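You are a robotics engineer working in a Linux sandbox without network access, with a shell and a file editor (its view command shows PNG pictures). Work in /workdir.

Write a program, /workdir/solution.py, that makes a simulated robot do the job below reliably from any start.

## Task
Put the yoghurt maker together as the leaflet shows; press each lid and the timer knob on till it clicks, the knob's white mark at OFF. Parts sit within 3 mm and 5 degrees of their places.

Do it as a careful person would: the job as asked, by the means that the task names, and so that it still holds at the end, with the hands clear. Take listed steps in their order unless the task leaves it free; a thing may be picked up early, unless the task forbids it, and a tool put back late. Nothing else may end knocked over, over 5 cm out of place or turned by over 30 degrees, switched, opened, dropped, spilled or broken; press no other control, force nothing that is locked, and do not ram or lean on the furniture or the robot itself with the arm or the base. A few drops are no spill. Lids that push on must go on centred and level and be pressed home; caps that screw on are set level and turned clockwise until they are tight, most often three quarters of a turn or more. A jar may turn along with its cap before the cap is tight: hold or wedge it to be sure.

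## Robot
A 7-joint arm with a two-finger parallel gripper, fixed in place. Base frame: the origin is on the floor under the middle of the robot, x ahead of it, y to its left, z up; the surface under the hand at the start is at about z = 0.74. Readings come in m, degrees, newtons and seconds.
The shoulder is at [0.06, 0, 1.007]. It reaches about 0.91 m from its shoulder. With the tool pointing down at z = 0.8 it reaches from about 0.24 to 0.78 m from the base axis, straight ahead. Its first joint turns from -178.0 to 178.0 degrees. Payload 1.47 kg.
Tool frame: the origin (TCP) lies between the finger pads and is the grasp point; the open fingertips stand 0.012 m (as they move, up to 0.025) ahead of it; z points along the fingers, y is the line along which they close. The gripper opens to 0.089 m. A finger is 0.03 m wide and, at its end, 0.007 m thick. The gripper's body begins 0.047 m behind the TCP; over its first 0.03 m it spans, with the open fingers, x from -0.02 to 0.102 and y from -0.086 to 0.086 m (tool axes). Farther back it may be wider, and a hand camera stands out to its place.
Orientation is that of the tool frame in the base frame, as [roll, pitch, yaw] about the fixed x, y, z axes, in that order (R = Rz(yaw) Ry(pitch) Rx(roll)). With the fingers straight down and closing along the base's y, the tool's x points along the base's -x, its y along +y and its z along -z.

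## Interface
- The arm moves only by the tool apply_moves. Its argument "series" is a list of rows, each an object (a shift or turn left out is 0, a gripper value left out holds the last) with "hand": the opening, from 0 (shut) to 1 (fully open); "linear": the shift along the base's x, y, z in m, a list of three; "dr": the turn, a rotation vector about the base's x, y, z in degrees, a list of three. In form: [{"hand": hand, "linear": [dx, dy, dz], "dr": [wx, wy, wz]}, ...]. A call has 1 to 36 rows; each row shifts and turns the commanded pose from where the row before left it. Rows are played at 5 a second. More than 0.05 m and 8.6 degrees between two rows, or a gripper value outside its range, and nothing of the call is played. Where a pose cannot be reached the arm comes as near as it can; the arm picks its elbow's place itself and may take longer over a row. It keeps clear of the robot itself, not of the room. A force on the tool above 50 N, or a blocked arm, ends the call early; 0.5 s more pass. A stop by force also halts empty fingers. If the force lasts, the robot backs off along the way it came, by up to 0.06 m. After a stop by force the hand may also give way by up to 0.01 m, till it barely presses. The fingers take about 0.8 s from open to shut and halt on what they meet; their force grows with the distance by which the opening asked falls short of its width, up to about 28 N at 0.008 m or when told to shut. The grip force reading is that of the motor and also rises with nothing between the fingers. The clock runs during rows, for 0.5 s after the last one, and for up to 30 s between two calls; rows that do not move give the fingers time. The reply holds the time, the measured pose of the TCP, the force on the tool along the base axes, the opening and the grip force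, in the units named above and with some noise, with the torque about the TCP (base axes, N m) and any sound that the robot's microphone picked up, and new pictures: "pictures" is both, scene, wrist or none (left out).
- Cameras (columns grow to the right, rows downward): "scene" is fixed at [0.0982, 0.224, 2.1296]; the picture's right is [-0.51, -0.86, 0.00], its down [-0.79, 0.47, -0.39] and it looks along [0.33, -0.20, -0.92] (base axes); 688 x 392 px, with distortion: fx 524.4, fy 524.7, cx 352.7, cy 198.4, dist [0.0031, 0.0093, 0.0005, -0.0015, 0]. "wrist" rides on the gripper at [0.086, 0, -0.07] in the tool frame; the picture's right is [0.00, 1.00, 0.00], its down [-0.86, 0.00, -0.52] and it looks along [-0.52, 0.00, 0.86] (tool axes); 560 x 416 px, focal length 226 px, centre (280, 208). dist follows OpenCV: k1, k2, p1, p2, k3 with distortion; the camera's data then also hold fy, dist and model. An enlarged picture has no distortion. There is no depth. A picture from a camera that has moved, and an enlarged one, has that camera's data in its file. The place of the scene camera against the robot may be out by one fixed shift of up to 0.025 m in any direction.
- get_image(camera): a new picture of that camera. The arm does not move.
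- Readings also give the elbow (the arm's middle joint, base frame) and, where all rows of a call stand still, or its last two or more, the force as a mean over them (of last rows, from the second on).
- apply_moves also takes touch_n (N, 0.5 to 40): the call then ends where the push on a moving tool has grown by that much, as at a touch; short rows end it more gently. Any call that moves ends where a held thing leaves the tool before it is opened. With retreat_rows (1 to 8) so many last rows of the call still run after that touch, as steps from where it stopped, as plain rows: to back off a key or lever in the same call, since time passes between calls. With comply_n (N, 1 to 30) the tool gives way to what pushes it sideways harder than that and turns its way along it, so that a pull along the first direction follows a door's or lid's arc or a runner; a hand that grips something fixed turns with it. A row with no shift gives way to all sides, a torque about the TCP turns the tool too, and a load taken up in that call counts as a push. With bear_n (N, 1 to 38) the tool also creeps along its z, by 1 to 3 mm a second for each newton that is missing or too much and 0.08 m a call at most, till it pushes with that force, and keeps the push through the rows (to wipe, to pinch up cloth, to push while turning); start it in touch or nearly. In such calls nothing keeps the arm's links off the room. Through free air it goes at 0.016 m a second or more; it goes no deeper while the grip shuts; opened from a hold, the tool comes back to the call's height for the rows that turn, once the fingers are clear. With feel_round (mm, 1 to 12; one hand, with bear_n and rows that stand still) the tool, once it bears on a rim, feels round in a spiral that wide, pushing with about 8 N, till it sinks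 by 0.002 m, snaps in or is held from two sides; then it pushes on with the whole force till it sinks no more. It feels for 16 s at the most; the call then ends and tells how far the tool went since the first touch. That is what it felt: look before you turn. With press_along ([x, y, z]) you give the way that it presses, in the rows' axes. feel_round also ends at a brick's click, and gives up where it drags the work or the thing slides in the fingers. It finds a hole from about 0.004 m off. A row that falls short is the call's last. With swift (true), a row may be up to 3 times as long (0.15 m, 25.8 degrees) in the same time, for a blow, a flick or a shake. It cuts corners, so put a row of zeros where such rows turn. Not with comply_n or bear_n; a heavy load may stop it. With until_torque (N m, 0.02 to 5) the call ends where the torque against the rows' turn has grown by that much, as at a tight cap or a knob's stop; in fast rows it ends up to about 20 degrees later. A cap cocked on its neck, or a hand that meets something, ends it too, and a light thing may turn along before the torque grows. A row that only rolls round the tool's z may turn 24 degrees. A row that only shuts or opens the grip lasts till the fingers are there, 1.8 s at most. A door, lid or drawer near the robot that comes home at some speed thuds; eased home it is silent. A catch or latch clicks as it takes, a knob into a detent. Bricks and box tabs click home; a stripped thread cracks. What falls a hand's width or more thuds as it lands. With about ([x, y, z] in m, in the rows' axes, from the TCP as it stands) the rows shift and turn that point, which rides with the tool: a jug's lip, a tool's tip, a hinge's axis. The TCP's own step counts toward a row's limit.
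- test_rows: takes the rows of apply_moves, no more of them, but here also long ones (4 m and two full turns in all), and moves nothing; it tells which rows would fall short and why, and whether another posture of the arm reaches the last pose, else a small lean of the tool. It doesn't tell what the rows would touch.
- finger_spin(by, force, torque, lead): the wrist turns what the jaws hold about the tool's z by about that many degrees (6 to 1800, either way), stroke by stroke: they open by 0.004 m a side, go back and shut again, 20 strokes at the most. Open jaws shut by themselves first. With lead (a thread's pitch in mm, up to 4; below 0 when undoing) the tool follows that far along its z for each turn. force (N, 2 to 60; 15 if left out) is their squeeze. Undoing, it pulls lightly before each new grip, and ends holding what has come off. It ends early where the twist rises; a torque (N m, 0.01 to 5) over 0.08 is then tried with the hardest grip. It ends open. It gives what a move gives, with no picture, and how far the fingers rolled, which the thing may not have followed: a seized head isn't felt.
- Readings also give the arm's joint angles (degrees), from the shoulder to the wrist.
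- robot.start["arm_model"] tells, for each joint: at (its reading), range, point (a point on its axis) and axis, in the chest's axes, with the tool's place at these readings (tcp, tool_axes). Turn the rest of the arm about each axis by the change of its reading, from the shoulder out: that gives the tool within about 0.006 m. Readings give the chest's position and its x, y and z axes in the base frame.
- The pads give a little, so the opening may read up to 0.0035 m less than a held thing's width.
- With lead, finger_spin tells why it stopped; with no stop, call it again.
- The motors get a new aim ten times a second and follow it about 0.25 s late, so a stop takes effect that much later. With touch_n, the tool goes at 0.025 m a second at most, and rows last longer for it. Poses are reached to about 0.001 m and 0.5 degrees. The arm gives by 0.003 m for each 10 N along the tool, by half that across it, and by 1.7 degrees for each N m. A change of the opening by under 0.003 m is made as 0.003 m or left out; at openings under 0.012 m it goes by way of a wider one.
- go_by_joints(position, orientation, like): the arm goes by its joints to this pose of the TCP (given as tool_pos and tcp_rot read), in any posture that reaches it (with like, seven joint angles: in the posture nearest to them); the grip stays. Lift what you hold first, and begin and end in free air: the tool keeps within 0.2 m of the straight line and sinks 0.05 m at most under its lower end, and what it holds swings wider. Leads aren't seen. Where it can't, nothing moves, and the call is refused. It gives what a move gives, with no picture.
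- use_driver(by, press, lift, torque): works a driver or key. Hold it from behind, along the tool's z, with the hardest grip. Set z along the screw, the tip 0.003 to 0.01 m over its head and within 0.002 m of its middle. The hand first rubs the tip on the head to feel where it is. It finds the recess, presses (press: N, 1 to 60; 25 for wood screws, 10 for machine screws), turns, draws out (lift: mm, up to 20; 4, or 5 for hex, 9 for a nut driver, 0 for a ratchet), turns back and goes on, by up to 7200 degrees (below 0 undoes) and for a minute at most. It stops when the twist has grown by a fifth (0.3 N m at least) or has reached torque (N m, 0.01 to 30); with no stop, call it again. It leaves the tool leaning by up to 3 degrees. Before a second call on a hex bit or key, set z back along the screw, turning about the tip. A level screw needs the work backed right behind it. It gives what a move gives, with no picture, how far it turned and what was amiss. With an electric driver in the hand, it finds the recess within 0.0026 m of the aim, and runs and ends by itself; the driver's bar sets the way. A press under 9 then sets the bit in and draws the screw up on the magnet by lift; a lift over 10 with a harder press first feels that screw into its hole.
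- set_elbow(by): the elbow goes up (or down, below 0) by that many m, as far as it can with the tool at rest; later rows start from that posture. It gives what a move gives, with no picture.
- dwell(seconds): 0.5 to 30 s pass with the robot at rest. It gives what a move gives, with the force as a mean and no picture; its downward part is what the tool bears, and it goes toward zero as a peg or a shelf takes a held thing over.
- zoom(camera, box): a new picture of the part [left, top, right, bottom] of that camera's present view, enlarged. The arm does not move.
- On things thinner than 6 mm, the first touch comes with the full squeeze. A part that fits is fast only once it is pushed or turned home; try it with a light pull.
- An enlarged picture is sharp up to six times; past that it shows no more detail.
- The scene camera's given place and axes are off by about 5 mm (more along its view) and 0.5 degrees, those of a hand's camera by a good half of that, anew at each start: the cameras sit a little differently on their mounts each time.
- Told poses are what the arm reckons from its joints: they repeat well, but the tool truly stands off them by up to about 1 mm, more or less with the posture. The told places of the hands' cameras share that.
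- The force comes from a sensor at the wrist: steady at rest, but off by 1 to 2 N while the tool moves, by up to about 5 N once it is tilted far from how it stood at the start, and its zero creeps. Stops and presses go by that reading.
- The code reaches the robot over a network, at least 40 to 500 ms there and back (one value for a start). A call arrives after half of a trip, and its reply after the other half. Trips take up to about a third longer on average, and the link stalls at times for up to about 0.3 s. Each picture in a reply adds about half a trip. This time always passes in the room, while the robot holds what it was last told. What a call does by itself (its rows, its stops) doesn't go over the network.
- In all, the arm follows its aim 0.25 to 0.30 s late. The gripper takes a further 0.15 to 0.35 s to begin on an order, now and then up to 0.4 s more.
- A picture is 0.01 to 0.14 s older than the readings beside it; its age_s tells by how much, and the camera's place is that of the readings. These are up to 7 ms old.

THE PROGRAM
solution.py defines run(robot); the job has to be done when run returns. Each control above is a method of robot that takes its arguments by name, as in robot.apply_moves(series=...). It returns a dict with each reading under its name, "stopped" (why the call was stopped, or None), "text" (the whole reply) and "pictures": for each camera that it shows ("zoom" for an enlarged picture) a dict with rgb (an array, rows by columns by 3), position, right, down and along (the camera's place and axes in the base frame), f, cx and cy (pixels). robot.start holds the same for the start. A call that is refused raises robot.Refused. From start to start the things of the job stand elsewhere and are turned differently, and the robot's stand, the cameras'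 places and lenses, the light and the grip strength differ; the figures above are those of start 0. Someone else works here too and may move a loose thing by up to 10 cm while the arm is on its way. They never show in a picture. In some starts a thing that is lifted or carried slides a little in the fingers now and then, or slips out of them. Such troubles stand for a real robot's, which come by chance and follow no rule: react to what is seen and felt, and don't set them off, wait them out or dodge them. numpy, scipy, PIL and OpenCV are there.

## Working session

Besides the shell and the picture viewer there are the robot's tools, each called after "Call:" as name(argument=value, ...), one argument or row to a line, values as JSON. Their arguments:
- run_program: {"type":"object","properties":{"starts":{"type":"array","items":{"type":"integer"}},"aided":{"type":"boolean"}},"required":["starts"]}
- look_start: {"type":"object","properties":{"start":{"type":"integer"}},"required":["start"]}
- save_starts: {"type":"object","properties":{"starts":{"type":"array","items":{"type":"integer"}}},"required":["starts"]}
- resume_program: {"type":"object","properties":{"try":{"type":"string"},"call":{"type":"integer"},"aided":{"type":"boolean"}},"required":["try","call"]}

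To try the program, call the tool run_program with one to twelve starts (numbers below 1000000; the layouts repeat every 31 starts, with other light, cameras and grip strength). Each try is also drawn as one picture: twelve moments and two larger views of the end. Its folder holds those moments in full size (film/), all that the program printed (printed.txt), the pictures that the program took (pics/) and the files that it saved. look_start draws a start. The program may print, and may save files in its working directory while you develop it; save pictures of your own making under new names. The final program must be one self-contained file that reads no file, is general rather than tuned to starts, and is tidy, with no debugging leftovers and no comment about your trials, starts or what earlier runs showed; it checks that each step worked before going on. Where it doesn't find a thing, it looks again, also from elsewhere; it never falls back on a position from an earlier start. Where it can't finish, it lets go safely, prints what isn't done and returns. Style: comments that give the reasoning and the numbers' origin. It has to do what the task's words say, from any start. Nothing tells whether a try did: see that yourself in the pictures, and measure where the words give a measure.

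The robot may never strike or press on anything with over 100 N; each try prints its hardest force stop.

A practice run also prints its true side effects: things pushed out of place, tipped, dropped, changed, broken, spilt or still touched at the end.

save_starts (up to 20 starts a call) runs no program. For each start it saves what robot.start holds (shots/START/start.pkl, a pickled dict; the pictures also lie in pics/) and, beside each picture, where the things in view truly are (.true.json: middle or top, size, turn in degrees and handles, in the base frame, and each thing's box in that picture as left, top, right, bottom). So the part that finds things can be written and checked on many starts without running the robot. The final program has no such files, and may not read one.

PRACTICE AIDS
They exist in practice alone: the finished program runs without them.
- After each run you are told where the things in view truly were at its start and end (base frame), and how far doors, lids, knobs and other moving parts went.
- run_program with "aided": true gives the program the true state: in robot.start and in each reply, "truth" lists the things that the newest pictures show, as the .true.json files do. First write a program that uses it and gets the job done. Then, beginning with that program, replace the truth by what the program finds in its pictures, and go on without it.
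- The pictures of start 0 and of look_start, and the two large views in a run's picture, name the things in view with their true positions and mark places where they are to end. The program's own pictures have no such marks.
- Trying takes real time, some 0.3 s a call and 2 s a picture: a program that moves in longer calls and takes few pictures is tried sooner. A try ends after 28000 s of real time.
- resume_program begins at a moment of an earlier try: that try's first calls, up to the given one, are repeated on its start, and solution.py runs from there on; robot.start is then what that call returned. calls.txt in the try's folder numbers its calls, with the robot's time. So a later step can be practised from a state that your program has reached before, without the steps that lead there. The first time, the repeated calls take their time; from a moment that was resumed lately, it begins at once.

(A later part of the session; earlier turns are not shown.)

Call:
run_program(
  starts=[4101,20,52,49],
)

```text
start 4101: the program ran to its end; ended at 830 s after 564 calls; force stops 0; side effects: none; picture: runs/030_start4101/film.png
truly, at the start (base frame, m): yoghurt maker base middle [0.656, 0.028, 0.773], turned -87.0 degrees; green jar rack middle [0.664, -0.229, 0.78], turned -84.0 degrees; glass yoghurt jar middle [0.395, -0.31, 0.775], turned -40.0 degrees; glass yoghurt jar middle [0.364, -0.111, 0.775], turned -29.0 degrees; glass yoghurt jar middle [0.504, -0.355, 0.775], turned -4.0 degrees; glass yoghurt jar middle [0.557, -0.485, 0.775], turned -128.0 degrees; glass yoghurt jar middle [0.86, -0.312, 0.775], turned 6.0 degrees; clear dome cover middle [0.69, 0.264, 0.789], turned -90.0 degrees; yellow jar lid middle [0.456, 0.126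, 0.747], turned 95.0 degrees; yellow jar lid middle [0.519, 0.258, 0.747], turned 21.0 degrees; yellow jar lid middle [0.438, 0.387, 0.747], turned 110.0 degrees; yellow jar lid middle [0.563, 0.426, 0.747], turned 137.0 degrees; yellow jar lid middle [0.685, 0.446, 0.747], turned 132.0 degrees; black timer knob middle [0.437, -0.044, 0.749], turned -80.0 degrees
truly, at the end (base frame, m): yoghurt maker base middle [0.656, 0.027, 0.773], turned -87.0 degrees; green jar rack middle [0.684, 0.029, 0.814], turned -87.0 degrees; glass yoghurt jar middle [0.732, 0.069, 0.809], turned 53.0 degrees; glass yoghurt jar middle [0.736, -0.005, 0.809], turned -42.0 degrees; glass yoghurt jar middle [0.667, -0.031, 0.809], turned 94.0 degrees; glass yoghurt jar middle [0.661, 0.088, 0.809], turned -141.0 degrees; glass yoghurt jar middle [0.62, 0.026, 0.809], turned 27.0 degrees; clear dome cover middle [0.683, 0.029, 0.847], turned -112.0 degrees; yellow jar lid middle [0.736, -0.005, 0.84], turned 77.0 degrees; yellow jar lid middle [0.732, 0.069, 0.84], turned -87.0 degrees; yellow jar lid middle [0.667, -0.031, 0.84], turned 53.0 degrees; yellow jar lid middle [0.661, 0.088, 0.84], turned 115.0 degrees; yellow jar lid middle [0.62, 0.026, 0.84], turned 100.0 degrees; black timer knob middle [0.549, 0.022, 0.786], turned -85.0 degrees; leaflet middle [0.929, 0.02, 0.873], turned -90.0 degrees

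start 20: the program ran to its end; ended at 769 s after 529 calls; force stops 0; side effects: none; picture: runs/030_start20/film.png
truly, at the start (base frame, m): yoghurt maker base middle [0.603, 0.02, 0.773], turned -90.0 degrees; green jar rack middle [0.674, -0.27, 0.78], turned 0.0 degrees; glass yoghurt jar middle [0.401, -0.043, 0.775], turned -98.0 degrees; glass yoghurt jar middle [0.435, -0.274, 0.775], turned 75.0 degrees; glass yoghurt jar middle [0.344, -0.325, 0.775], turned -2.0 degrees; glass yoghurt jar middle [0.464, -0.154, 0.775], turned 101.0 degrees; glass yoghurt jar middle [0.549, -0.44, 0.775], turned 99.0 degrees; clear dome cover middle [0.694, 0.264, 0.789], turned -95.0 degrees; yellow jar lid middle [0.476, 0.176, 0.747], turned -87.0 degrees; yellow jar lid middle [0.436, 0.259, 0.747], turned -165.0 degrees; yellow jar lid middle [0.412, 0.387, 0.747], turned 101.0 degrees; yellow jar lid middle [0.516, 0.372, 0.747], turned -94.0 degrees; yellow jar lid middle [0.592, 0.52, 0.747], turned 125.0 degrees; black timer knob middle [0.36, 0.143, 0.749], turned -36.0 degrees
truly, at the end (base frame, m): yoghurt maker base middle [0.603, 0.02, 0.773], turned -90.0 degrees; green jar rack middle [0.629, 0.02, 0.814], turned 54.0 degrees; glass yoghurt jar middle [0.68, -0.016, 0.809], turned -128.0 degrees; glass yoghurt jar middle [0.608, 0.08, 0.809], turned 50.0 degrees; glass yoghurt jar middle [0.679, 0.058, 0.809], turned 93.0 degrees; glass yoghurt jar middle [0.609, -0.04, 0.809], turned -178.0 degrees; clear dome cover middle [0.63, 0.02, 0.847], turned -114.0 degrees; yellow jar lid middle [0.68, -0.016, 0.84], turned 178.0 degrees; yellow jar lid middle [0.679, 0.058, 0.84], turned -160.0 degrees; yellow jar lid middle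 [0.609, -0.04, 0.84], turned 36.0 degrees; yellow jar lid middle [0.608, 0.08, 0.84], turned -124.0 degrees; yellow jar lid middle [0.565, 0.02, 0.84], turned 115.0 degrees; black timer knob middle [0.495, 0.02, 0.786], turned -91.0 degrees

start 52: the program ran to its end; ended at 988 s after 562 calls; force stops 0; side effects: none; picture: runs/030_start52/film.png
truly, at the start (base frame, m): yoghurt maker base middle [0.652, -0.09, 0.773], turned -79.0 degrees; green jar rack middle [0.759, -0.454, 0.78], turned -102.0 degrees; glass yoghurt jar middle [0.639, -0.286, 0.775], turned -178.0 degrees; glass yoghurt jar middle [0.447, -0.335, 0.775], turned 83.0 degrees; glass yoghurt jar middle [0.564, -0.394, 0.775], turned -65.0 degrees; glass yoghurt jar middle [0.574, -0.615, 0.775], turned -93.0 degrees; glass yoghurt jar middle [0.434, -0.555, 0.775], turned -102.0 degrees; clear dome cover middle [0.69, 0.164, 0.789], turned -90.0 degrees; yellow jar lid middle [0.383, 0.059, 0.747], turned 86.0 degrees; yellow jar lid middle [0.342, 0.175, 0.747], turned -58.0 degrees; yellow jar lid middle [0.457, 0.151, 0.747], turned -116.0 degrees; yellow jar lid middle [0.568, 0.351, 0.747], turned -68.0 degrees; yellow jar lid middle [0.747, 0.315, 0.747], turned -89.0 degrees; black timer knob middle [0.456, -0.239, 0.749], turned -57.0 degrees
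truly, at the end (base frame, m): yoghurt maker base middle [0.652, -0.09, 0.773], turned -79.0 degrees; green jar rack middle [0.68, -0.085, 0.814], turned -79.0 degrees; glass yoghurt jar middle [0.671, -0.147, 0.809], turned -82.0 degrees; glass yoghurt jar middle [0.736, -0.111, 0.809], turned 99.0 degrees; glass yoghurt jar middle [0.722, -0.038, 0.809], turned 31.0 degrees; glass yoghurt jar middle [0.617, -0.096, 0.809], turned -32.0 degrees; glass yoghurt jar middle [0.648, -0.03, 0.809], turned -98.0 degrees; clear dome cover middle [0.68, -0.085, 0.847], turned -114.0 degrees; yellow jar lid middle [0.736, -0.111, 0.84], turned 51.0 degrees; yellow jar lid middle [0.722, -0.038, 0.84], turned -122.0 degrees; yellow jar lid middle [0.671, -0.147, 0.84], turned -150.0 degrees; yellow jar lid middle [0.648, -0.03, 0.84], turned -77.0 degrees; yellow jar lid middle [0.617, -0.096, 0.84], turned 167.0 degrees; black timer knob middle [0.546, -0.11, 0.786], turned -79.0 degrees; leaflet middle [0.929, -0.08, 0.873], turned -90.0 degrees

start 49: the program ran to its end; ended at 856 s after 533 calls; force stops 0; side effects: none; picture: runs/030_start49/film.png
truly, at the start (base frame, m): yoghurt maker base middle [0.675, -0.022, 0.773], turned -91.0 degrees; green jar rack middle [0.737, -0.261, 0.78], turned 89.0 degrees; glass yoghurt jar middle [0.411, -0.042, 0.775], turned 161.0 degrees; glass yoghurt jar middle [0.429, -0.247, 0.775], turned -109.0 degrees; glass yoghurt jar middle [0.422, -0.338, 0.775], turned 177.0 degrees; glass yoghurt jar middle [0.742, -0.512, 0.775], turned 161.0 degrees; glass yoghurt jar middle [0.6, -0.435, 0.775], turned 9.0 degrees; clear dome cover middle [0.722, 0.219, 0.789], turned -88.0 degrees; yellow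 jar lid middle [0.413, 0.054, 0.747], turned -94.0 degrees; yellow jar lid middle [0.454, 0.157, 0.747], turned 27.0 degrees; yellow jar lid middle [0.405, 0.262, 0.747], turned 48.0 degrees; yellow jar lid middle [0.506, 0.392, 0.747], turned -70.0 degrees; yellow jar lid middle [0.679, 0.449, 0.747], turned 40.0 degrees; black timer knob middle [0.521, -0.168, 0.749], turned 111.0 degrees
truly, at the end (base frame, m): yoghurt maker base middle [0.675, -0.022, 0.773], turned -91.0 degrees; green jar rack middle [0.703, -0.022, 0.814], turned 125.0 degrees; glass yoghurt jar middle [0.754, -0.06, 0.809], turned 130.0 degrees; glass yoghurt jar middle [0.755, 0.013, 0.809], turned -21.0 degrees; glass yoghurt jar middle [0.684, -0.082, 0.809], turned -84.0 degrees; glass yoghurt jar middle [0.823, -0.544, 0.775], turned 161.0 degrees; glass yoghurt jar middle [0.685, 0.038, 0.809], turned -11.0 degrees; clear dome cover middle [0.722, 0.219, 0.789], turned -88.0 degrees; yellow jar lid middle [0.413, 0.054, 0.747], turned -94.0 degrees; yellow jar lid middle [0.454, 0.157, 0.747], turned 27.0 degrees; yellow jar lid middle [0.405, 0.262, 0.747], turned 48.0 degrees; yellow jar lid middle [0.506, 0.392, 0.747], turned -70.0 degrees; yellow jar lid middle [0.679, 0.449, 0.747], turned 40.0 degrees; black timer knob middle [0.521, -0.168, 0.749], turned 111.0 degrees
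```

```bash
cd /workdir && for s in 4101 20 52; do echo "== $s"; grep -E "TEST|RETURN|mark error|PLAN knob|Looking|together|Not done" runs/030_start$s/out.txt; done; echo == 49; grep -vE "guess|truth" runs/030_start49/out.txt | tail -75 | cut -c1-170
```

```text
== 4101
Looking again: TEST before the knob.
[446] RETURN False
[467] RETURN False
[469] PLAN knob [0.55 0.27] 0.0 -140.0
Looking again: TEST with the knob on.
[530] RETURN True
[531] mark error 21.97 0.76 [ 0.37 -0.28 -0.07]
[536] mark error 12.06 0.79 [ 0.32 -0.65 -0.06]
[541] mark error 1.21 0.78 [ 0.18 -0.7  -0.07]
[560] mark error 2.1 0.89 [ 0.03  0.02 -1.21]
The yoghurt maker is put together.
== 20
Looking again: TEST before the knob.
[411] RETURN False
[432] RETURN False
[434] PLAN knob [0.51 0.25] 0.0 -150.0
Looking again: TEST with the knob on.
[494] RETURN True
[495] mark error -26.9 0.58 [-0.3  -0.43 -0.24]
[500] mark error -16.76 0.56 [-0.49 -1.03 -0.09]
[505] mark error -7.48 0.56 [-0.1  -0.66 -0.02]
[510] mark error -0.64 0.56 [-0.35 -0.52 -0.12]
[525] mark error -0.9 0.64 [ 0.14 -0.19 -0.72]
The yoghurt maker is put together.
== 52
Looking again: the rack is not where it was seen.
Looking again: TEST before the knob.
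[462] RETURN False
[464] PLAN knob [ 0.46 -0.24] 0.0 -105.0
Looking again: TEST with the knob on.
[523] RETURN True
[524] mark error -23.53 0.81 [0.2  0.16 0.42]
[529] mark error -13.43 0.82 [ 0.17 -0.34  0.49]
[534] mark error -3.43 0.82 [-0.01  0.17  0.48]
[539] mark error 0.26 0.82 [0.09 0.15 0.46]
[558] mark error 0.33 0.91 [ 0.12 -0.26 -0.59]
The yoghurt maker is put together.
== 49
[145] touch [0. 0. 0.] [ 0.29 -0.27  1.5 ] [ 0.6 -0.5 -0.1]
[150] locate jar [ 8.53 -6.01 -0.  ] 0.8
[150] ASIDE jar [ 0.74 -0.51  0.74] 0.0 tilt 40.0 twist -3.19 0.05
[153] locate jar [ 0.89  4.06 -0.  ] 0.24
Looking again: the jar is not where it was seen.
[163] survey ['lid', 'lid', 'lid', 'lid', 'lid', 'dome', 'knob']
[169] solid jar [842.27   1.74 917.02] 60.25 0.0
Looking again: no jar was found.
[182] survey ['jar', 'lid', 'lid', 'lid', 'lid', 'lid', 'dome', 'knob']
[188] solid jar [842.24  -0.51 892.23] 78.62 0.0
[192] locate jar [10.59 -0.46  0.  ] 0.89
Looking again: the hand can't get at the jar.
[205] survey ['jar', 'lid', 'lid', 'lid', 'lid', 'lid', 'dome', 'knob']
[211] solid jar [840.76 -36.4  904.76] 37.84 0.0
[215] locate jar [ 8.71 -0.32 -0.  ] 0.96
Looking again: the hand can't get at the jar.
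[224] survey ['lid', 'lid', 'lid', 'lid', 'lid', 'dome', 'knob']
[230] solid jar [840.71   1.48 918.94] 75.81 0.0
Looking again: no jar was found.
[239] survey ['lid', 'lid', 'lid', 'lid', 'lid', 'dome', 'knob']
[245] solid jar [839.43 -20.11 894.19] 146.39 0.0
Looking again: no jar was found.
[258] survey ['jar', 'lid', 'lid', 'lid', 'lid', 'lid', 'dome', 'knob']
[264] solid jar [842.54   7.65 891.63] 116.23 0.0
[268] locate jar [11.49 -0.38 -0.  ] 0.91
Looking again: the hand can't get at the jar.
[281] survey ['jar', 'lid', 'lid', 'lid', 'lid', 'lid', 'dome', 'knob']
[287] solid jar [842.77  22.53 909.38] 169.8 0.0
[291] locate jar [11.18 -1.2  -0.  ] 0.9
Looking again: the hand can't get at the jar.
[300] survey ['lid', 'lid', 'lid', 'lid', 'lid', 'dome', 'knob']
[306] solid jar [838.4    2.17 919.14] 60.04 0.0
Looking again: no jar was found.
[315] survey ['lid', 'lid', 'lid', 'lid', 'lid', 'dome', 'knob']
[321] solid jar [842.56   5.35 892.13] 112.12 0.0
Looking again: no jar was found.
[334] survey ['jar', 'lid', 'lid', 'lid', 'lid', 'lid', 'dome', 'knob']
[340] solid jar [842.29   3.52 891.71] 63.43 0.0
[344] locate jar [10.34 -1.42  0.  ] 0.89
Looking again: the hand can't get at the jar.
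[357] survey ['jar', 'lid', 'lid', 'lid', 'lid', 'lid', 'dome', 'knob']
[363] solid jar [842.28  40.97 905.  ] 42.81 0.0
[367] locate jar [10.5  -1.49  0.  ] 0.94
Looking again: the hand can't get at the jar.
[376] survey ['lid', 'lid', 'lid', 'lid', 'lid', 'dome', 'knob']
[382] solid jar [842.4   40.46 906.01] 32.1 0.0
Looking again: no jar was found.
[391] survey ['jar', 'lid', 'lid', 'lid', 'lid', 'lid', 'dome', 'knob']
[394] locate jar [5.05 8.21 0.  ] 0.13
[402] solid jar [ 904.49 -180.23  785.27] 6.22 -0.11
Looking again: the jar is not where it was seen.
[415] survey ['jar', 'lid', 'lid', 'lid', 'lid', 'lid', 'dome', 'knob']
[421] solid jar [836.16  -5.07 918.61] 132.23 0.0
[425] locate jar [10.37 -1.24  0.  ] 0.89
Looking again: the hand can't get at the jar.
[438] survey ['jar', 'lid', 'lid', 'lid', 'lid', 'lid', 'dome', 'knob']
[444] solid jar [833.77   0.49 915.78] 34.45 0.0
[448] locate jar [11.51 -0.87  0.  ] 0.89
Looking again: the hand can't get at the jar.
[457] survey ['jar', 'lid', 'lid', 'lid', 'lid', 'lid', 'dome', 'knob']
[460] locate jar [ 6.   -1.93  0.  ] 0.22
[468] solid jar [929.29  -1.86 809.79] 163.6 -0.01
Looking again: the jar is not where it was seen.
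[477] survey ['lid', 'lid', 'lid', 'lid', 'lid', 'dome', 'knob']
[483] solid jar [842.57  10.64 902.86] 41.68 0.0
Looking again: no jar was found.
[496] survey ['jar', 'lid', 'lid', 'lid', 'lid', 'lid', 'dome', 'knob']
[502] solid jar [840.38 -43.19 918.52] 39.71 0.0
[506] locate jar [ 9.99 -0.27  0.  ] 0.89
Looking again: the hand can't get at the jar.
[519] survey ['jar', 'lid', 'lid', 'lid', 'lid', 'lid', 'dome', 'knob']
[525] solid jar [842.25   1.96 904.75] 55.77 0.0
[529] locate jar [ 7.8  -0.19  0.  ] 0.9
Looking again: the hand can't get at the jar.
Not done: 1 x jar not in place; 5 x lid not in place; 1 x dome not in place; 1 x knob not in place.
```

View /workdir/runs/030_start49/film.png

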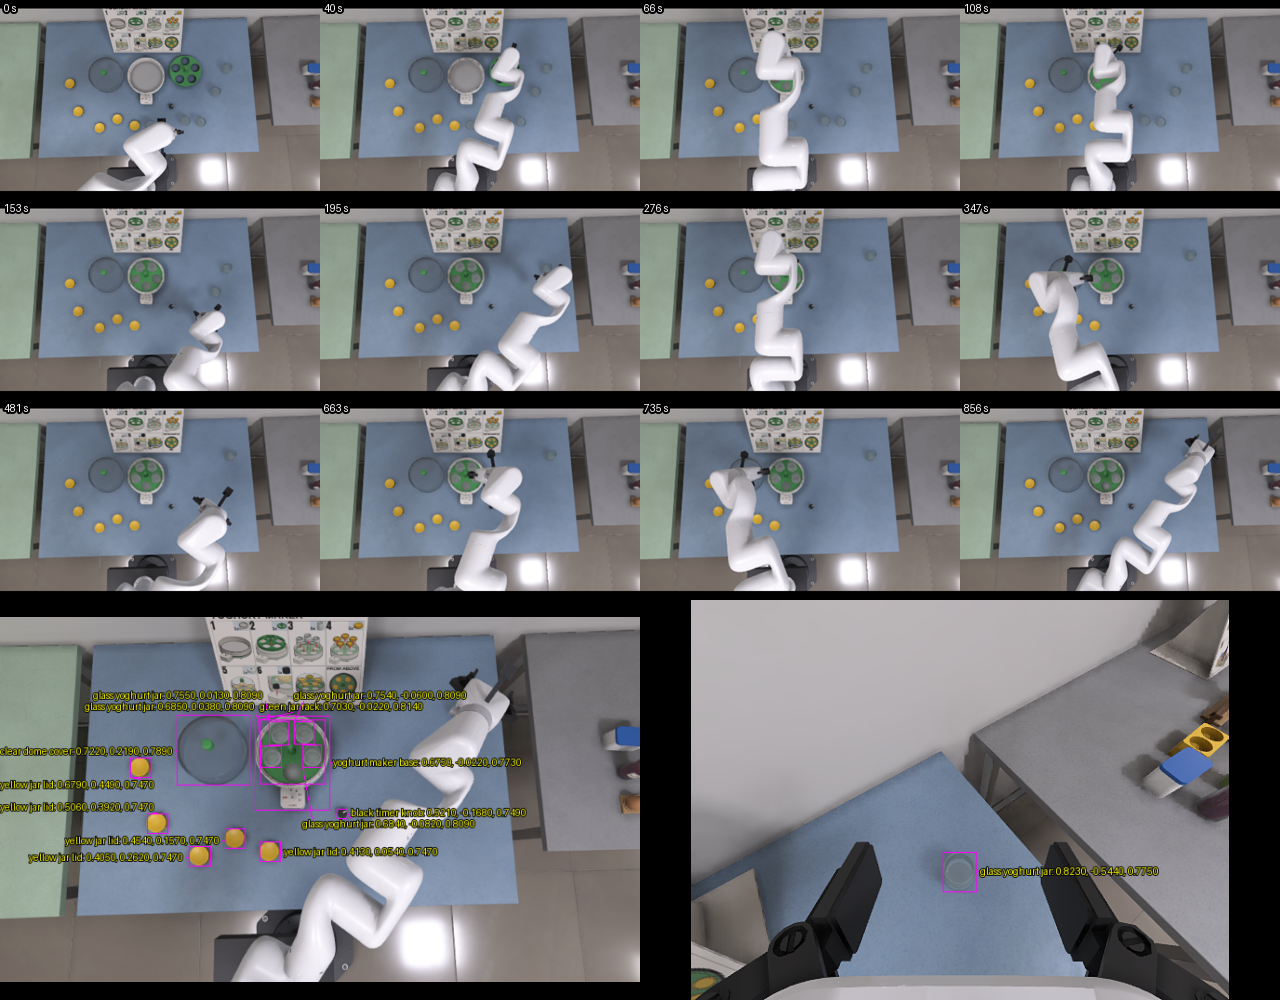

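```bash
cd /workdir && ls && wc -l src/*.py && cat dev/final.py && cat dev/build.sh
```

```text
__pycache__
dev
pics
runs
safe
shots
solution.py
src
src_v1
src_v2
src_v3
src_v4
src_v5
start0
v
  252 src/a_head.py
  600 src/b_vision.py
  165 src/c_arm.py
  212 src/d_plan.py
  657 src/e_job.py
 1886 total
import re,glob,ast,collections
src=''.join(open(f).read() for f in sorted(glob.glob('/workdir/src/[a-e]_*.py')))
out=''.join(l for l in src.splitlines(True) if not re.match(r'\s*(note|keep|audit|audit_part)\(',l))
out=out.rstrip('\n')+'\n'
open('/workdir/solution.py','w').write(out)
t=ast.parse(out)
for i,l in enumerate(out.splitlines(),1):
    if len(l)>120 or l!=l.rstrip(): print('style',i,len(l))
if '\n\n\n\n' in out: print('blank lines')
for f in ast.walk(t):
    if isinstance(f,ast.FunctionDef):
        st={n.id for n in ast.walk(f) if isinstance(n,ast.Name) and isinstance(n.ctx,ast.Store)}|{a.arg for a in f.args.args}
        ld={n.id for n in ast.walk(f) if isinstance(n,ast.Name) and isinstance(n.ctx,ast.Load)}
        u=st-ld-{'_','self'}
        if u: print('unused',f.name,u)
words=collections.Counter(re.findall(r'\w+',out))
for n in ast.walk(t):
    if isinstance(n,(ast.FunctionDef,ast.ClassDef)) and words[n.name]<2: print('unused def',n.name)
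for n in t.body:
    if isinstance(n,ast.Assign):
        for x in ast.walk(n.targets[0]):
            if isinstance(x,ast.Name) and words[x.id]<2: print('unused const',x.id)
print(len(out.splitlines()),'lines')
#!/bin/bash
cd /workdir; cat src/[a-e]_*.py > solution.py; for f in "$@"; do cat dev/$f.py >> solution.py; done; python3 -m py_compile solution.py; date
```

```bash
cd /workdir && cat src/a_head.py src/d_plan.py
```

```text
"""Puts the yoghurt maker together in the leaflet's order.

The leaflet's steps: 1 base, 2 rack (one hole facing the timer), 3 five jars,
4 five lids, 5 dome, 6 timer knob (mark at OFF).

The hand camera does all the measuring. It is first calibrated on the base.
Parts are found by colour and then located by fitting their outlines, both on
the table and again in the fingers just before they are set in.

Lengths are in metres and angles in degrees. A pose is a 4 x 4 matrix; that of
a part has its origin in the middle of the part's foot and z up its axis.
"""
from contextlib import suppress
from dataclasses import dataclass
from functools import cache, cached_property

import cv2
import numpy as np
from scipy import ndimage
from scipy.spatial.transform import Rotation

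MM = 0.001
UP = np.array([0.0, 0.0, 1.0])

# ------------------------------------------------------------------ the kit
# All sizes of the kit are measured on the parts, in calibrated close pictures.

TABLE_GUESS = 0.74      # the task's "about"; the calibration measures it

# The base's x axis points from the bowl's middle to the timer's spindle.
RIM_RADIUS, RIM_EDGE = 109.2 * MM, 64.6 * MM
BOWL_FLOOR = 34 * MM
DOME_LEDGE = 58 * MM
DIAL_HEIGHT = 36 * MM
SPINDLE = np.array([135.15, 0, 48]) * MM    # its top
# Print on the dial: middle of the ink (x, y) and half its extent, in mm.
DIAL_WORDS = np.array([
    [134.8, -23.6, 2.5, 7.5],       # OFF
    [158.3, -0.1, 2.2, 12.0],       # HOURS
    [143.1, 21.9, 3.0, 5.0],        # 12
    [127.4, 22.0, 3.0, 5.0],        # 10
    [115.2, 11.4, 3.0, 2.0],        # 8
    [112.2, -4.15, 3.0, 2.0],       # 6
]) * MM
OFF_BEARING = -90.0     # of the word OFF, seen from the spindle, in the base's axes

# The rack's x axis points at one of its five holes.
RACK_RADIUS, RACK_TOP = 96.85 * MM, 21.2 * MM
HOLE_CIRCLE, HOLE_RADIUS = 63 * MM, 27.7 * MM
JARS = 5
LID_SEAT = 60 * MM      # a lid's foot over its jar's
KNOB_SEAT = 37.5 * MM


@dataclass(frozen=True)
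class Kind:
    """One kind of loose part."""
    name: str
    count: int
    outline: tuple      # (radius, height) in mm of the round body that is fitted
    solid: tuple        # (radius, top) in mm of the cylinders that the hand must miss
    band: tuple         # (from, to): the heights in mm between which the pads may bear
    width: float        # across that band
    tips: float         # height of the fingertips over its foot in the usual grip
    period: float       # the turn after which it looks the same; 5 stands for round

    @property
    def radius(self):
        return self.solid[0][0] * MM

    @property
    def height(self):
        return self.solid[-1][1] * MM

    @property
    def middle(self):
        """Of the body that is fitted, in the part's frame."""
        return UP * (RACK_TOP if not self.outline else (self.outline[0][1] + self.outline[-1][1]) / 2 * MM)

    @property
    def rolls(self):
        """The small parts can come to rest on their side or upside down."""
        return len(self.solid) == 1


RACK = Kind("rack", 1, (), ((97, 22), (9, 80)), (30, 78), 16 * MM, 48 * MM, 72)
JAR = Kind("jar", JARS, ((25.3, 0), (26.95, 3.4), (26.95, 54.3), (24, 70)),
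           ((27, 70),), (16, 54), 54 * MM, 38 * MM, 5)
LID = Kind("lid", JARS, ((28.7, 0), (28.85, 13.2), (28.05, 14)),
           ((29.5, 14),), (1, 13), 59 * MM, 3.5 * MM, 5)
DOME = Kind("dome", 1, ((15.85, 72.3), (15.8, 94.9), (9, 98)),
            ((103.5, 62), (95, 75), (15.5, 98)), (76, 95), 31 * MM, 79 * MM, 5)
KNOB = Kind("knob", 1, ((14.4, 0), (13.55, 17.6), (13.05, 18.5)),
            ((14.2, 19),), (1, 17), 28 * MM, 4.5 * MM, 360)
KINDS = (RACK, JAR, LID, DOME, KNOB)

# ------------------------------------------------------------------ the robot

SHOULDER = np.array([0.06, 0.0])
FULL_GAP = 88.8 * MM
# The hand camera's nominal place and its right, down and along axes (tool frame).
CAMERA_PLACE = np.array([0.0864, 0.0, -0.0695])
CAMERA_AXES = np.array([[0, 1, 0], [-0.856, 0, -0.517], [-0.517, 0, 0.856]])
CAMERA_AXES = CAMERA_AXES / np.linalg.norm(CAMERA_AXES, axis=1, keepdims=True)


class Trouble(Exception):
    """A step did not work; it may be tried again."""


SETBACKS = (Trouble, ValueError, cv2.error)     # a picture that shows too little can also break a fit


# ------------------------------------------------------------------ geometry

def wrap(angle, period=360.0):
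    return (angle + period / 2) % period - period / 2


def turn(vector):
    return Rotation.from_rotvec(vector, degrees=True).as_matrix()


def turn_between(new, old):
    return Rotation.from_matrix(new[:3, :3] @ old[:3, :3].T).as_rotvec(degrees=True)


def make_pose(place, axes=None):
    pose = np.eye(4)
    pose[:3, 3] = place
    if axes is not None:
        pose[:3, :3] = axes
    return pose


def upright(place, yaw=0.0):
    return make_pose(place, turn(UP * yaw))


def shifted(pose, shift):
    return make_pose(pose[:3, 3] + shift, pose[:3, :3])


def carry(pose, points):
    """Points given in a pose's own frame, in the frame around it."""
    return np.asarray(points) @ pose[:3, :3].T + pose[:3, 3]


def heading(vector):
    return np.degrees(np.arctan2(vector[1], vector[0]))


def yaw_of(pose):
    return heading(pose[:, 0])


def lean_of(pose):
    return np.degrees(np.arccos(np.clip(pose[2, 2], -1, 1)))


def apart(a, b):
    """Horizontal distance between two poses."""
    return np.linalg.norm(a[:2, 3] - b[:2, 3])


def bearing(place):
    """Direction of a place as seen from the shoulder."""
    return heading(place[:2] - SHOULDER)


def hand_axes(yaw, tilt=0.0):
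    """Fingers down, the camera on the side `yaw`; they lean to that side by `tilt`."""
    return turn(UP * yaw) @ turn([0, -tilt, 0]) @ np.diag([1.0, -1.0, -1.0])


def aimed_at(point, axes, distance):
    """The tool's pose that shows a point in the clear upper part of the hand camera's picture."""
    return make_pose(point - axes @ (CAMERA_PLACE + distance * (CAMERA_AXES[2] - 0.25 * CAMERA_AXES[1])), axes)


def circle(count):
    angles = np.arange(count) * 2 * np.pi / count
    return np.stack([np.cos(angles), np.sin(angles), np.zeros(count)], 1)


def hull_of(kind, pose):
    """Points round the edges of a part's cylinders."""
    return carry(pose, np.concatenate([circle(24) * radius + UP * z
                                       for radius, top in kind.solid for z in (0, top)]) * MM)


def settled(kind, pose, table):
    """The pose in which a part comes to rest on the table: upright, on its side or upside down."""
    axis, middle = pose[:3, 2], carry(pose, kind.middle)
    rest = axis * ([1, 1, 0] if abs(axis[2]) < 0.7 else UP)
    axes = Rotation.align_vectors(rest, axis)[0].as_matrix() @ pose[:3, :3]
    pose = make_pose(middle - axes @ kind.middle, axes)
    return shifted(pose, UP * (table - hull_of(kind, pose)[:, 2].min()))


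def on_table(kind, pose, table):
    return np.abs(hull_of(kind, pose) - hull_of(kind, settled(kind, pose, table))).max() < MM


def least_squares(residuals, start, spread, scale, rounds=5):
    """Gauss-Newton with Cauchy weights of that scale and a prior of that spread."""
    start, spread = np.asarray(start, float), np.asarray(spread, float)
    x, unit = start.copy(), np.eye(len(start))
    for _ in range(rounds):
        r = residuals(x)
        slope = np.stack([residuals(x + e * spread * 1e-3) - r for e in unit], 1) * 1e3
        weight = 1 / (scale ** 2 + r ** 2)
        x -= spread * np.linalg.solve(slope.T @ (slope * weight[:, None]) + unit,
                                      slope.T @ (weight * r) + (x - start) / spread)
    return x


# ------------------------------------------------------------------ the hand's shape

def fingertip(gap):
    """How far the fingertips stand ahead of the TCP.

    They swing on 55 mm links; the curve agrees with touches on the table at
    four openings (12.6 mm when open, 25 mm when nearly shut).
    """
    sideways = (35.5 * MM - (FULL_GAP - gap) / 2) / (55 * MM)
    return -29.6 * MM + 55 * MM * np.sqrt(1 - sideways ** 2)


def finger_boxes(gap):
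    """Boxes (low corner, high corner) round both fingers and their links."""
    tip, half = fingertip(gap) / MM, gap / 2 / MM
    left = [((-15, half, tip - 17), (15, half + 7, tip)),
            ((-15, half, tip - 36), (15, half + 14, tip - 17)),
            ((-19, half, tip - 50), (19, half + 23, tip - 36)),
            ((-20, half / 2, -100), (20, half + 42, tip - 50))]
    return np.array(left + [np.array(box) * [1, -1, 1] for box in left]) * MM


# Camera, gripper body and wrist, generously; the task gives the camera's side.
BODY_BOXES = np.array([((20, -50, -125), (102, 50, -47)),
                       ((-40, -55, -160), (40, 55, -72)),
                       ((-48, -48, -300), (48, 48, -160))]) * MM


def box_points(box, spacing):
    """A lattice over a box's faces."""
    lines = [np.linspace(a, b, int(abs(b - a) / spacing) + 2) for a, b in zip(*box)]
    points = np.stack(np.meshgrid(*lines), -1).reshape(-1, 3)
    return points[((points == box[0]) | (points == box[1])).any(1)]


# ------------------------------------------------------------------ planning grips

OPEN_TO_TAKE = 14 * MM      # how much wider than a part the fingers come down round it
OPEN_TO_LEAVE = 8 * MM      # and leave it; there is little room between the jars
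CARRY_HEIGHT = 125 * MM     # of a carried part's foot: over the base and the jars in it
LEAFLET_LEAN = 30.0         # it leans back by about 35 degrees
# Beyond these tilts the camera, or the wrist, is lower than a part on the table.
# They span just over a quarter turn, so a fallen part is stood up in one or two moves.
LEAST_TILT, MOST_TILT = -30, 64


@cache
def hand_points(gap):
    return np.concatenate([box_points(box, 8 * MM) for box in finger_boxes(gap)]
                          + [box_points(box, 16 * MM) for box in BODY_BOXES])


class Room:
    """All that stands on the table, as rings (x, y, inner, outer, top) and the leaflet's wedge."""

    def __init__(self, arm, table, base, leaflet, parts):
        self.arm, self.table, self.base, self.leaflet = arm, table, base, leaflet
        rings = [(*base[:2, 3], 99 * MM, 110 * MM, table + 66 * MM), (*base[:2, 3], -1, 110 * MM, table + BOWL_FLOOR)]
        # The timer's box is 74 mm wide and ends 31 mm past the spindle.
        rings += [(*carry(base, [x * MM, y * MM, 0])[:2], -1, 20 * MM, table + DIAL_HEIGHT - 3 * MM)
                  for x in (112, 129, 146) for y in (-17, 0, 17)]
        for kind, pose in parts:
            for points in np.split(hull_of(kind, pose), len(kind.solid)):
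                middle = points[:, :2].mean(0)
                rings.append((*middle, -1, np.linalg.norm(points[:, :2] - middle, axis=1).max(), points[:, 2].max()))
        self.rings = np.array(rings)
        # For the fingertips, or the foot of what they carry.
        self.safe_height = max(self.table + CARRY_HEIGHT, self.rings[:, 4].max() + 18 * MM)

    def clearance(self, points):
        """The distance of each point from the nearest obstacle."""
        x, y, inner, outer, top = self.rings.T
        distance = np.hypot(points[:, :1] - x, points[:, 1:2] - y)
        beside, over = np.maximum(distance - outer, inner - distance), points[:, 2:] - top
        least = np.where((beside > 0) & (over > 0), np.hypot(beside, over), np.maximum(beside, over)).min(1)
        if self.leaflet is not None:
            middle, half = self.leaflet.mean(0), (self.leaflet[1] - self.leaflet[0]) / 2
            along = half / np.linalg.norm(half)
            back = np.array([along[1], -along[0]])
            back *= np.sign(back @ (middle - SHOULDER))
            lean = np.radians(LEAFLET_LEAN)
            ahead = (points[:, 2] - self.table) * np.sin(lean) - (points[:, :2] - middle) @ back * np.cos(lean)
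            aside = np.abs((points[:, :2] - middle) @ along) - np.linalg.norm(half)
            least = np.minimum(least, np.maximum(ahead, aside))
        return least

    def hand_clearance(self, hand, gap):
        """Of the hand, the wrist and the forearm; the last two are taken as 110 mm thick."""
        wrist = self.arm.wrist(hand)
        forearm = wrist + np.linspace(0, 0.5, 12)[:, None] * (self.arm.shoulder - wrist)
        return min(self.clearance(carry(hand, hand_points(gap))).min(),
                   self.clearance(forearm).min() - 55 * MM, wrist[2] - self.table - 55 * MM)

    def in_sight(self, hand, point):
        """Whether the hand camera sees that point past all obstacles."""
        return self.clearance(np.linspace(point, carry(hand, CAMERA_PLACE), 30)).min() > 2 * MM

    def merit(self, hand, gap, foot, least=2 * MM):
        """How good the hand's pose is at a part whose foot is at that height; 25 at best.

        All obstacles reach down to the table and the hand comes straight from
        above, so only its lowest pose needs room. The unit is a mm of room: more
        than 15 gain nothing, and twist and tilt cost a little.
        """
        twist, tilt = abs(twist_of(hand)), 180 - lean_of(hand)
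        spare = min([self.arm.spare_fold(hand)]
                    + [self.arm.spare_reach(shifted(hand, UP * lift)) for lift in (0, self.safe_height - foot)])
        if twist > MAX_TWIST - tilt / 2 or spare < 6 * MM:
            return -np.inf
        room_left = self.hand_clearance(hand, gap)
        if room_left < least:
            return -np.inf
        return (min(room_left, 15 * MM) + min(spare, 20 * MM) / 2) / MM - tilt / 6 - twist * (1 + tilt / 8) / 60


def grip_pose(kind, part, twist, tilt):
    """The tool's pose that holds an upright part in the usual grip.

    A tilted finger reaches down with one corner of its 30 mm wide end, so then
    that corner is brought to the part's middle instead of the finger's.
    """
    axes = hand_axes(bearing(part[:3, 3]) + twist, tilt)
    corner = 12 * MM * min(1, tilt / 25)
    height = kind.tips + (15 * MM - corner) * np.sin(np.radians(tilt))
    return make_pose(part[:3, 3] + UP * height - axes @ [-corner, 0, fingertip(kind.width)], axes)


def plan_fitting(kind, part, goal, room, steepest):
    """The best grip that suits both ends of a move: (hand at the part, the part's spin at the goal) or None."""
    def merit(pose, twist, tilt, gap):
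        hand = grip_pose(kind, pose, twist, tilt)
        if kind is KNOB and not room.in_sight(hand, carry(pose, UP * kind.height)):
            return -np.inf      # through the dome's glass its mark is too dim to read
        return room.merit(hand, kind.width + gap, pose[2, 3])

    swing = (yaw_of(goal) - bearing(goal[:3, 3])) - (yaw_of(part) - bearing(part[:3, 3]))
    best, found = -np.inf, None
    for tilt in range(0, steepest + 1, 5):
        arrive = cache(lambda twist: merit(goal, twist, tilt, OPEN_TO_LEAVE))
        for twist in range(-160, 161, 5):
            leave = merit(part, twist, tilt, OPEN_TO_TAKE)
            for spin in np.arange(0, 360, kind.period) if leave > -np.inf else ():
                total = leave + arrive(round(wrap(twist + swing + spin)))
                if total > best:
                    best, found = total, (grip_pose(kind, part, twist, tilt), upright(np.zeros(3), spin))
        if best > 50 - (tilt + 5) / 3:      # no steeper grip can do better
            break
    return found


def put_down_tilt(axis, slack=0):
    """How a part is best put down, from its axis in the tool's frame: (quarter turns off upright, hand's tilt)."""
    standing = 90 if abs(axis[1]) > 0.7 else np.degrees(np.arctan2(axis[0], -axis[2]))
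    for quarters in (0, 1, -1, 2):
        tilt = wrap(standing + 90 * quarters)
        if LEAST_TILT - slack <= tilt <= MOST_TILT + slack:
            break
    return abs(quarters), np.clip(tilt, LEAST_TILT, MOST_TILT)


def pinches(kind, part):
    """Each way to pinch a part: closing direction, width, and the contact as points 1 mm apart (part's frame)."""
    axis = part[:3, 2]
    level = np.cross(axis, UP) if abs(axis[2]) < 0.99 else part[:3, 0]
    band = UP * np.arange(*kind.band)[:, None] * MM
    ways = [(turn(axis * roll) @ level / np.linalg.norm(level), kind.width, band) for roll in range(0, 360, 10)]
    if kind.rolls:      # one that has rolled against something may only be free at its ends
        radius = kind.width / 2 - 5 * MM
        rim = circle(int(2 * np.pi * radius / MM)) * radius + kind.middle
        ways += [(axis * sign, kind.height, rim) for sign in (1, -1)]
    return [way for way in ways if abs(way[0][2]) < 0.35]   # else one finger would lie over the other


def plan_lifting(kind, part, room, rng, failures):
    """A grip on a part in any attitude that lets it be put down as near upright as can be: (hand, width) or None.

    After failures, chance lets other grips win than the one that was tried.
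    """
    # Where the part's middle may lie on the pads, which are 30 mm wide and as long.
    lattice = np.stack(np.meshgrid(np.arange(-33, 34, 3), 0, np.arange(-24, 28, 2)), -1).reshape(-1, 3) * MM
    stem = np.concatenate([circle(16) * kind.width / 2 + UP * z for z in (0, kind.height)])
    foot, inward = hull_of(kind, part)[:, 2].min(), -turn(UP * bearing(part[:3, 3]))[:, 0]
    # A fallen part may leave no choice; the hand's boxes are generous, and it stops at a touch.
    least = 2 * MM if lean_of(part) < 1 and not failures else -min(failures, 4) * MM
    options = []
    for side, width, contact in pinches(kind, part):
        ahead = np.cross(UP, side) / np.hypot(*side[:2])
        tip, points = fingertip(width), hand_points(width)
        for tilt in range(LEAST_TILT + 2, MOST_TILT + 1, 4):
            axes = np.column_stack([ahead, side, np.cross(ahead, side)]) @ turn([0, tilt, 0])
            held = axes.T @ part[:3, :3]
            quarters, end_tilt = put_down_tilt(held[:, 2])
            places = lattice + UP * tip - held @ contact.mean(0)    # of its origin in the tool's frame
            touch = places[:, None] + contact @ held.T - UP * tip
            overlap = ((np.abs(touch[..., 0]) < 13 * MM) & (np.abs(touch[..., 2] + 15 * MM) < 13 * MM)).sum(1)
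            body = stem @ held.T
            fits = (overlap >= 4) & (places[:, 2] + body[:, 2].min() > tip - 48 * MM)   # clear of the palm
            for up in (axes[2], hand_axes(0, end_tilt)[2]):     # at both ends the part is lower than the hand
                fits &= (points @ up).min() - places @ up - (body @ up).min() > 2 * MM
            if not kind.rolls:      # and the hand keeps above the rack's disc and the dome's glass
                fits &= (points @ held[:, 2]).min() - places @ held[:, 2] > (kind.solid[-2][1] + 3) * MM
            firmness = np.where(fits, np.minimum(overlap, 16), -np.inf) - 0.2 * np.linalg.norm(
                lattice + UP * 10 * MM, axis=1) / MM
            # The firmest hold; higher and sideways ones for more room, a shallow one for more reach.
            pulls = (0 * UP, UP, 4 * UP, 2 * inward, ahead, -ahead, 3 * ahead, -3 * ahead)
            for k in {np.argmax(firmness - places @ (pull @ axes) / MM) for pull in pulls}:
                if fits[k]:
                    worth = firmness[k] - 50 * quarters - 20 * abs(side[2]) + 2 * failures * rng.normal()
                    options.append((worth, make_pose(part[:3, 3] - axes @ places[k], axes), width))
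    best, found = -np.inf, None
    for worth, hand, width in sorted(options, key=lambda option: -option[0]):
        if worth + 25 < best:
            break
        total = worth + room.merit(hand, width + OPEN_TO_TAKE, foot, least)
        if total > best and room.hand_clearance(hand, width) > least:   # the fingers reach deeper as they shut
            best, found = total, (hand, width)
    return found


def plan_putting(kind, held, width, room, margin, rng):
    """The held part's pose on a bare stretch of the table, or None. `margin`: see TopView."""
    quarters, tilt = put_down_tilt(held[:3, 2], slack=12)   # from so little off level it rocks to rest
    cells, margin = GRID[::7, ::7].reshape(-1, 2), margin[::7, ::7].ravel()
    spots = np.column_stack([cells, np.full(len(cells), room.table)])
    space, distance = room.clearance(spots) - kind.radius, np.linalg.norm(cells - SHOULDER, axis=1)
    usable = (space > 10 * MM) & (margin > kind.radius + 40 * MM) & (distance > 0.3) & (distance < 0.7)
    # Room for the next grip, far from the edge in case it rolls, off the base
    # in case that has been moved, and in reach of an upright hand.
    off_base = np.linalg.norm(cells - room.base[:2, 3], axis=1) - kind.radius
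    worth = (np.minimum(space, 0.08) / 3 + np.minimum(margin, 0.25) / 8 + np.minimum(off_base, 0.22) / 4
             - (distance - 0.6).clip(0) / 4) / MM + rng.normal(size=len(spots))
    best, found = -np.inf, None
    for k in sorted(np.flatnonzero(usable), key=lambda k: -worth[k]):
        for twist in (0, -45, 45, -90, 90) if worth[k] + 25 > best else ():
            axes = hand_axes(bearing(spots[k]) + twist, tilt) @ held[:3, :3]
            goal = make_pose(spots[k] - axes @ kind.middle, axes)
            goal = shifted(goal, UP * (room.table - hull_of(kind, goal)[:, 2].min()))
            total = worth[k] + room.merit(goal @ np.linalg.inv(held), width + OPEN_TO_TAKE, room.table)
            if quarters and total > best:   # to stand it up, the hand must come along it at an extreme tilt
                hands = [make_pose(spots[k] + UP * 25 * MM, hand_axes(heading(axes[:, 2] * sign), extreme))
                         for sign, extreme in ((1, LEAST_TILT), (-1, MOST_TILT))]
                total += max([-20] + [room.merit(hand, FULL_GAP, room.table, 10 * MM) for hand in hands]) - 25
            if total > best:
                best, found = total, goal
    return found
```

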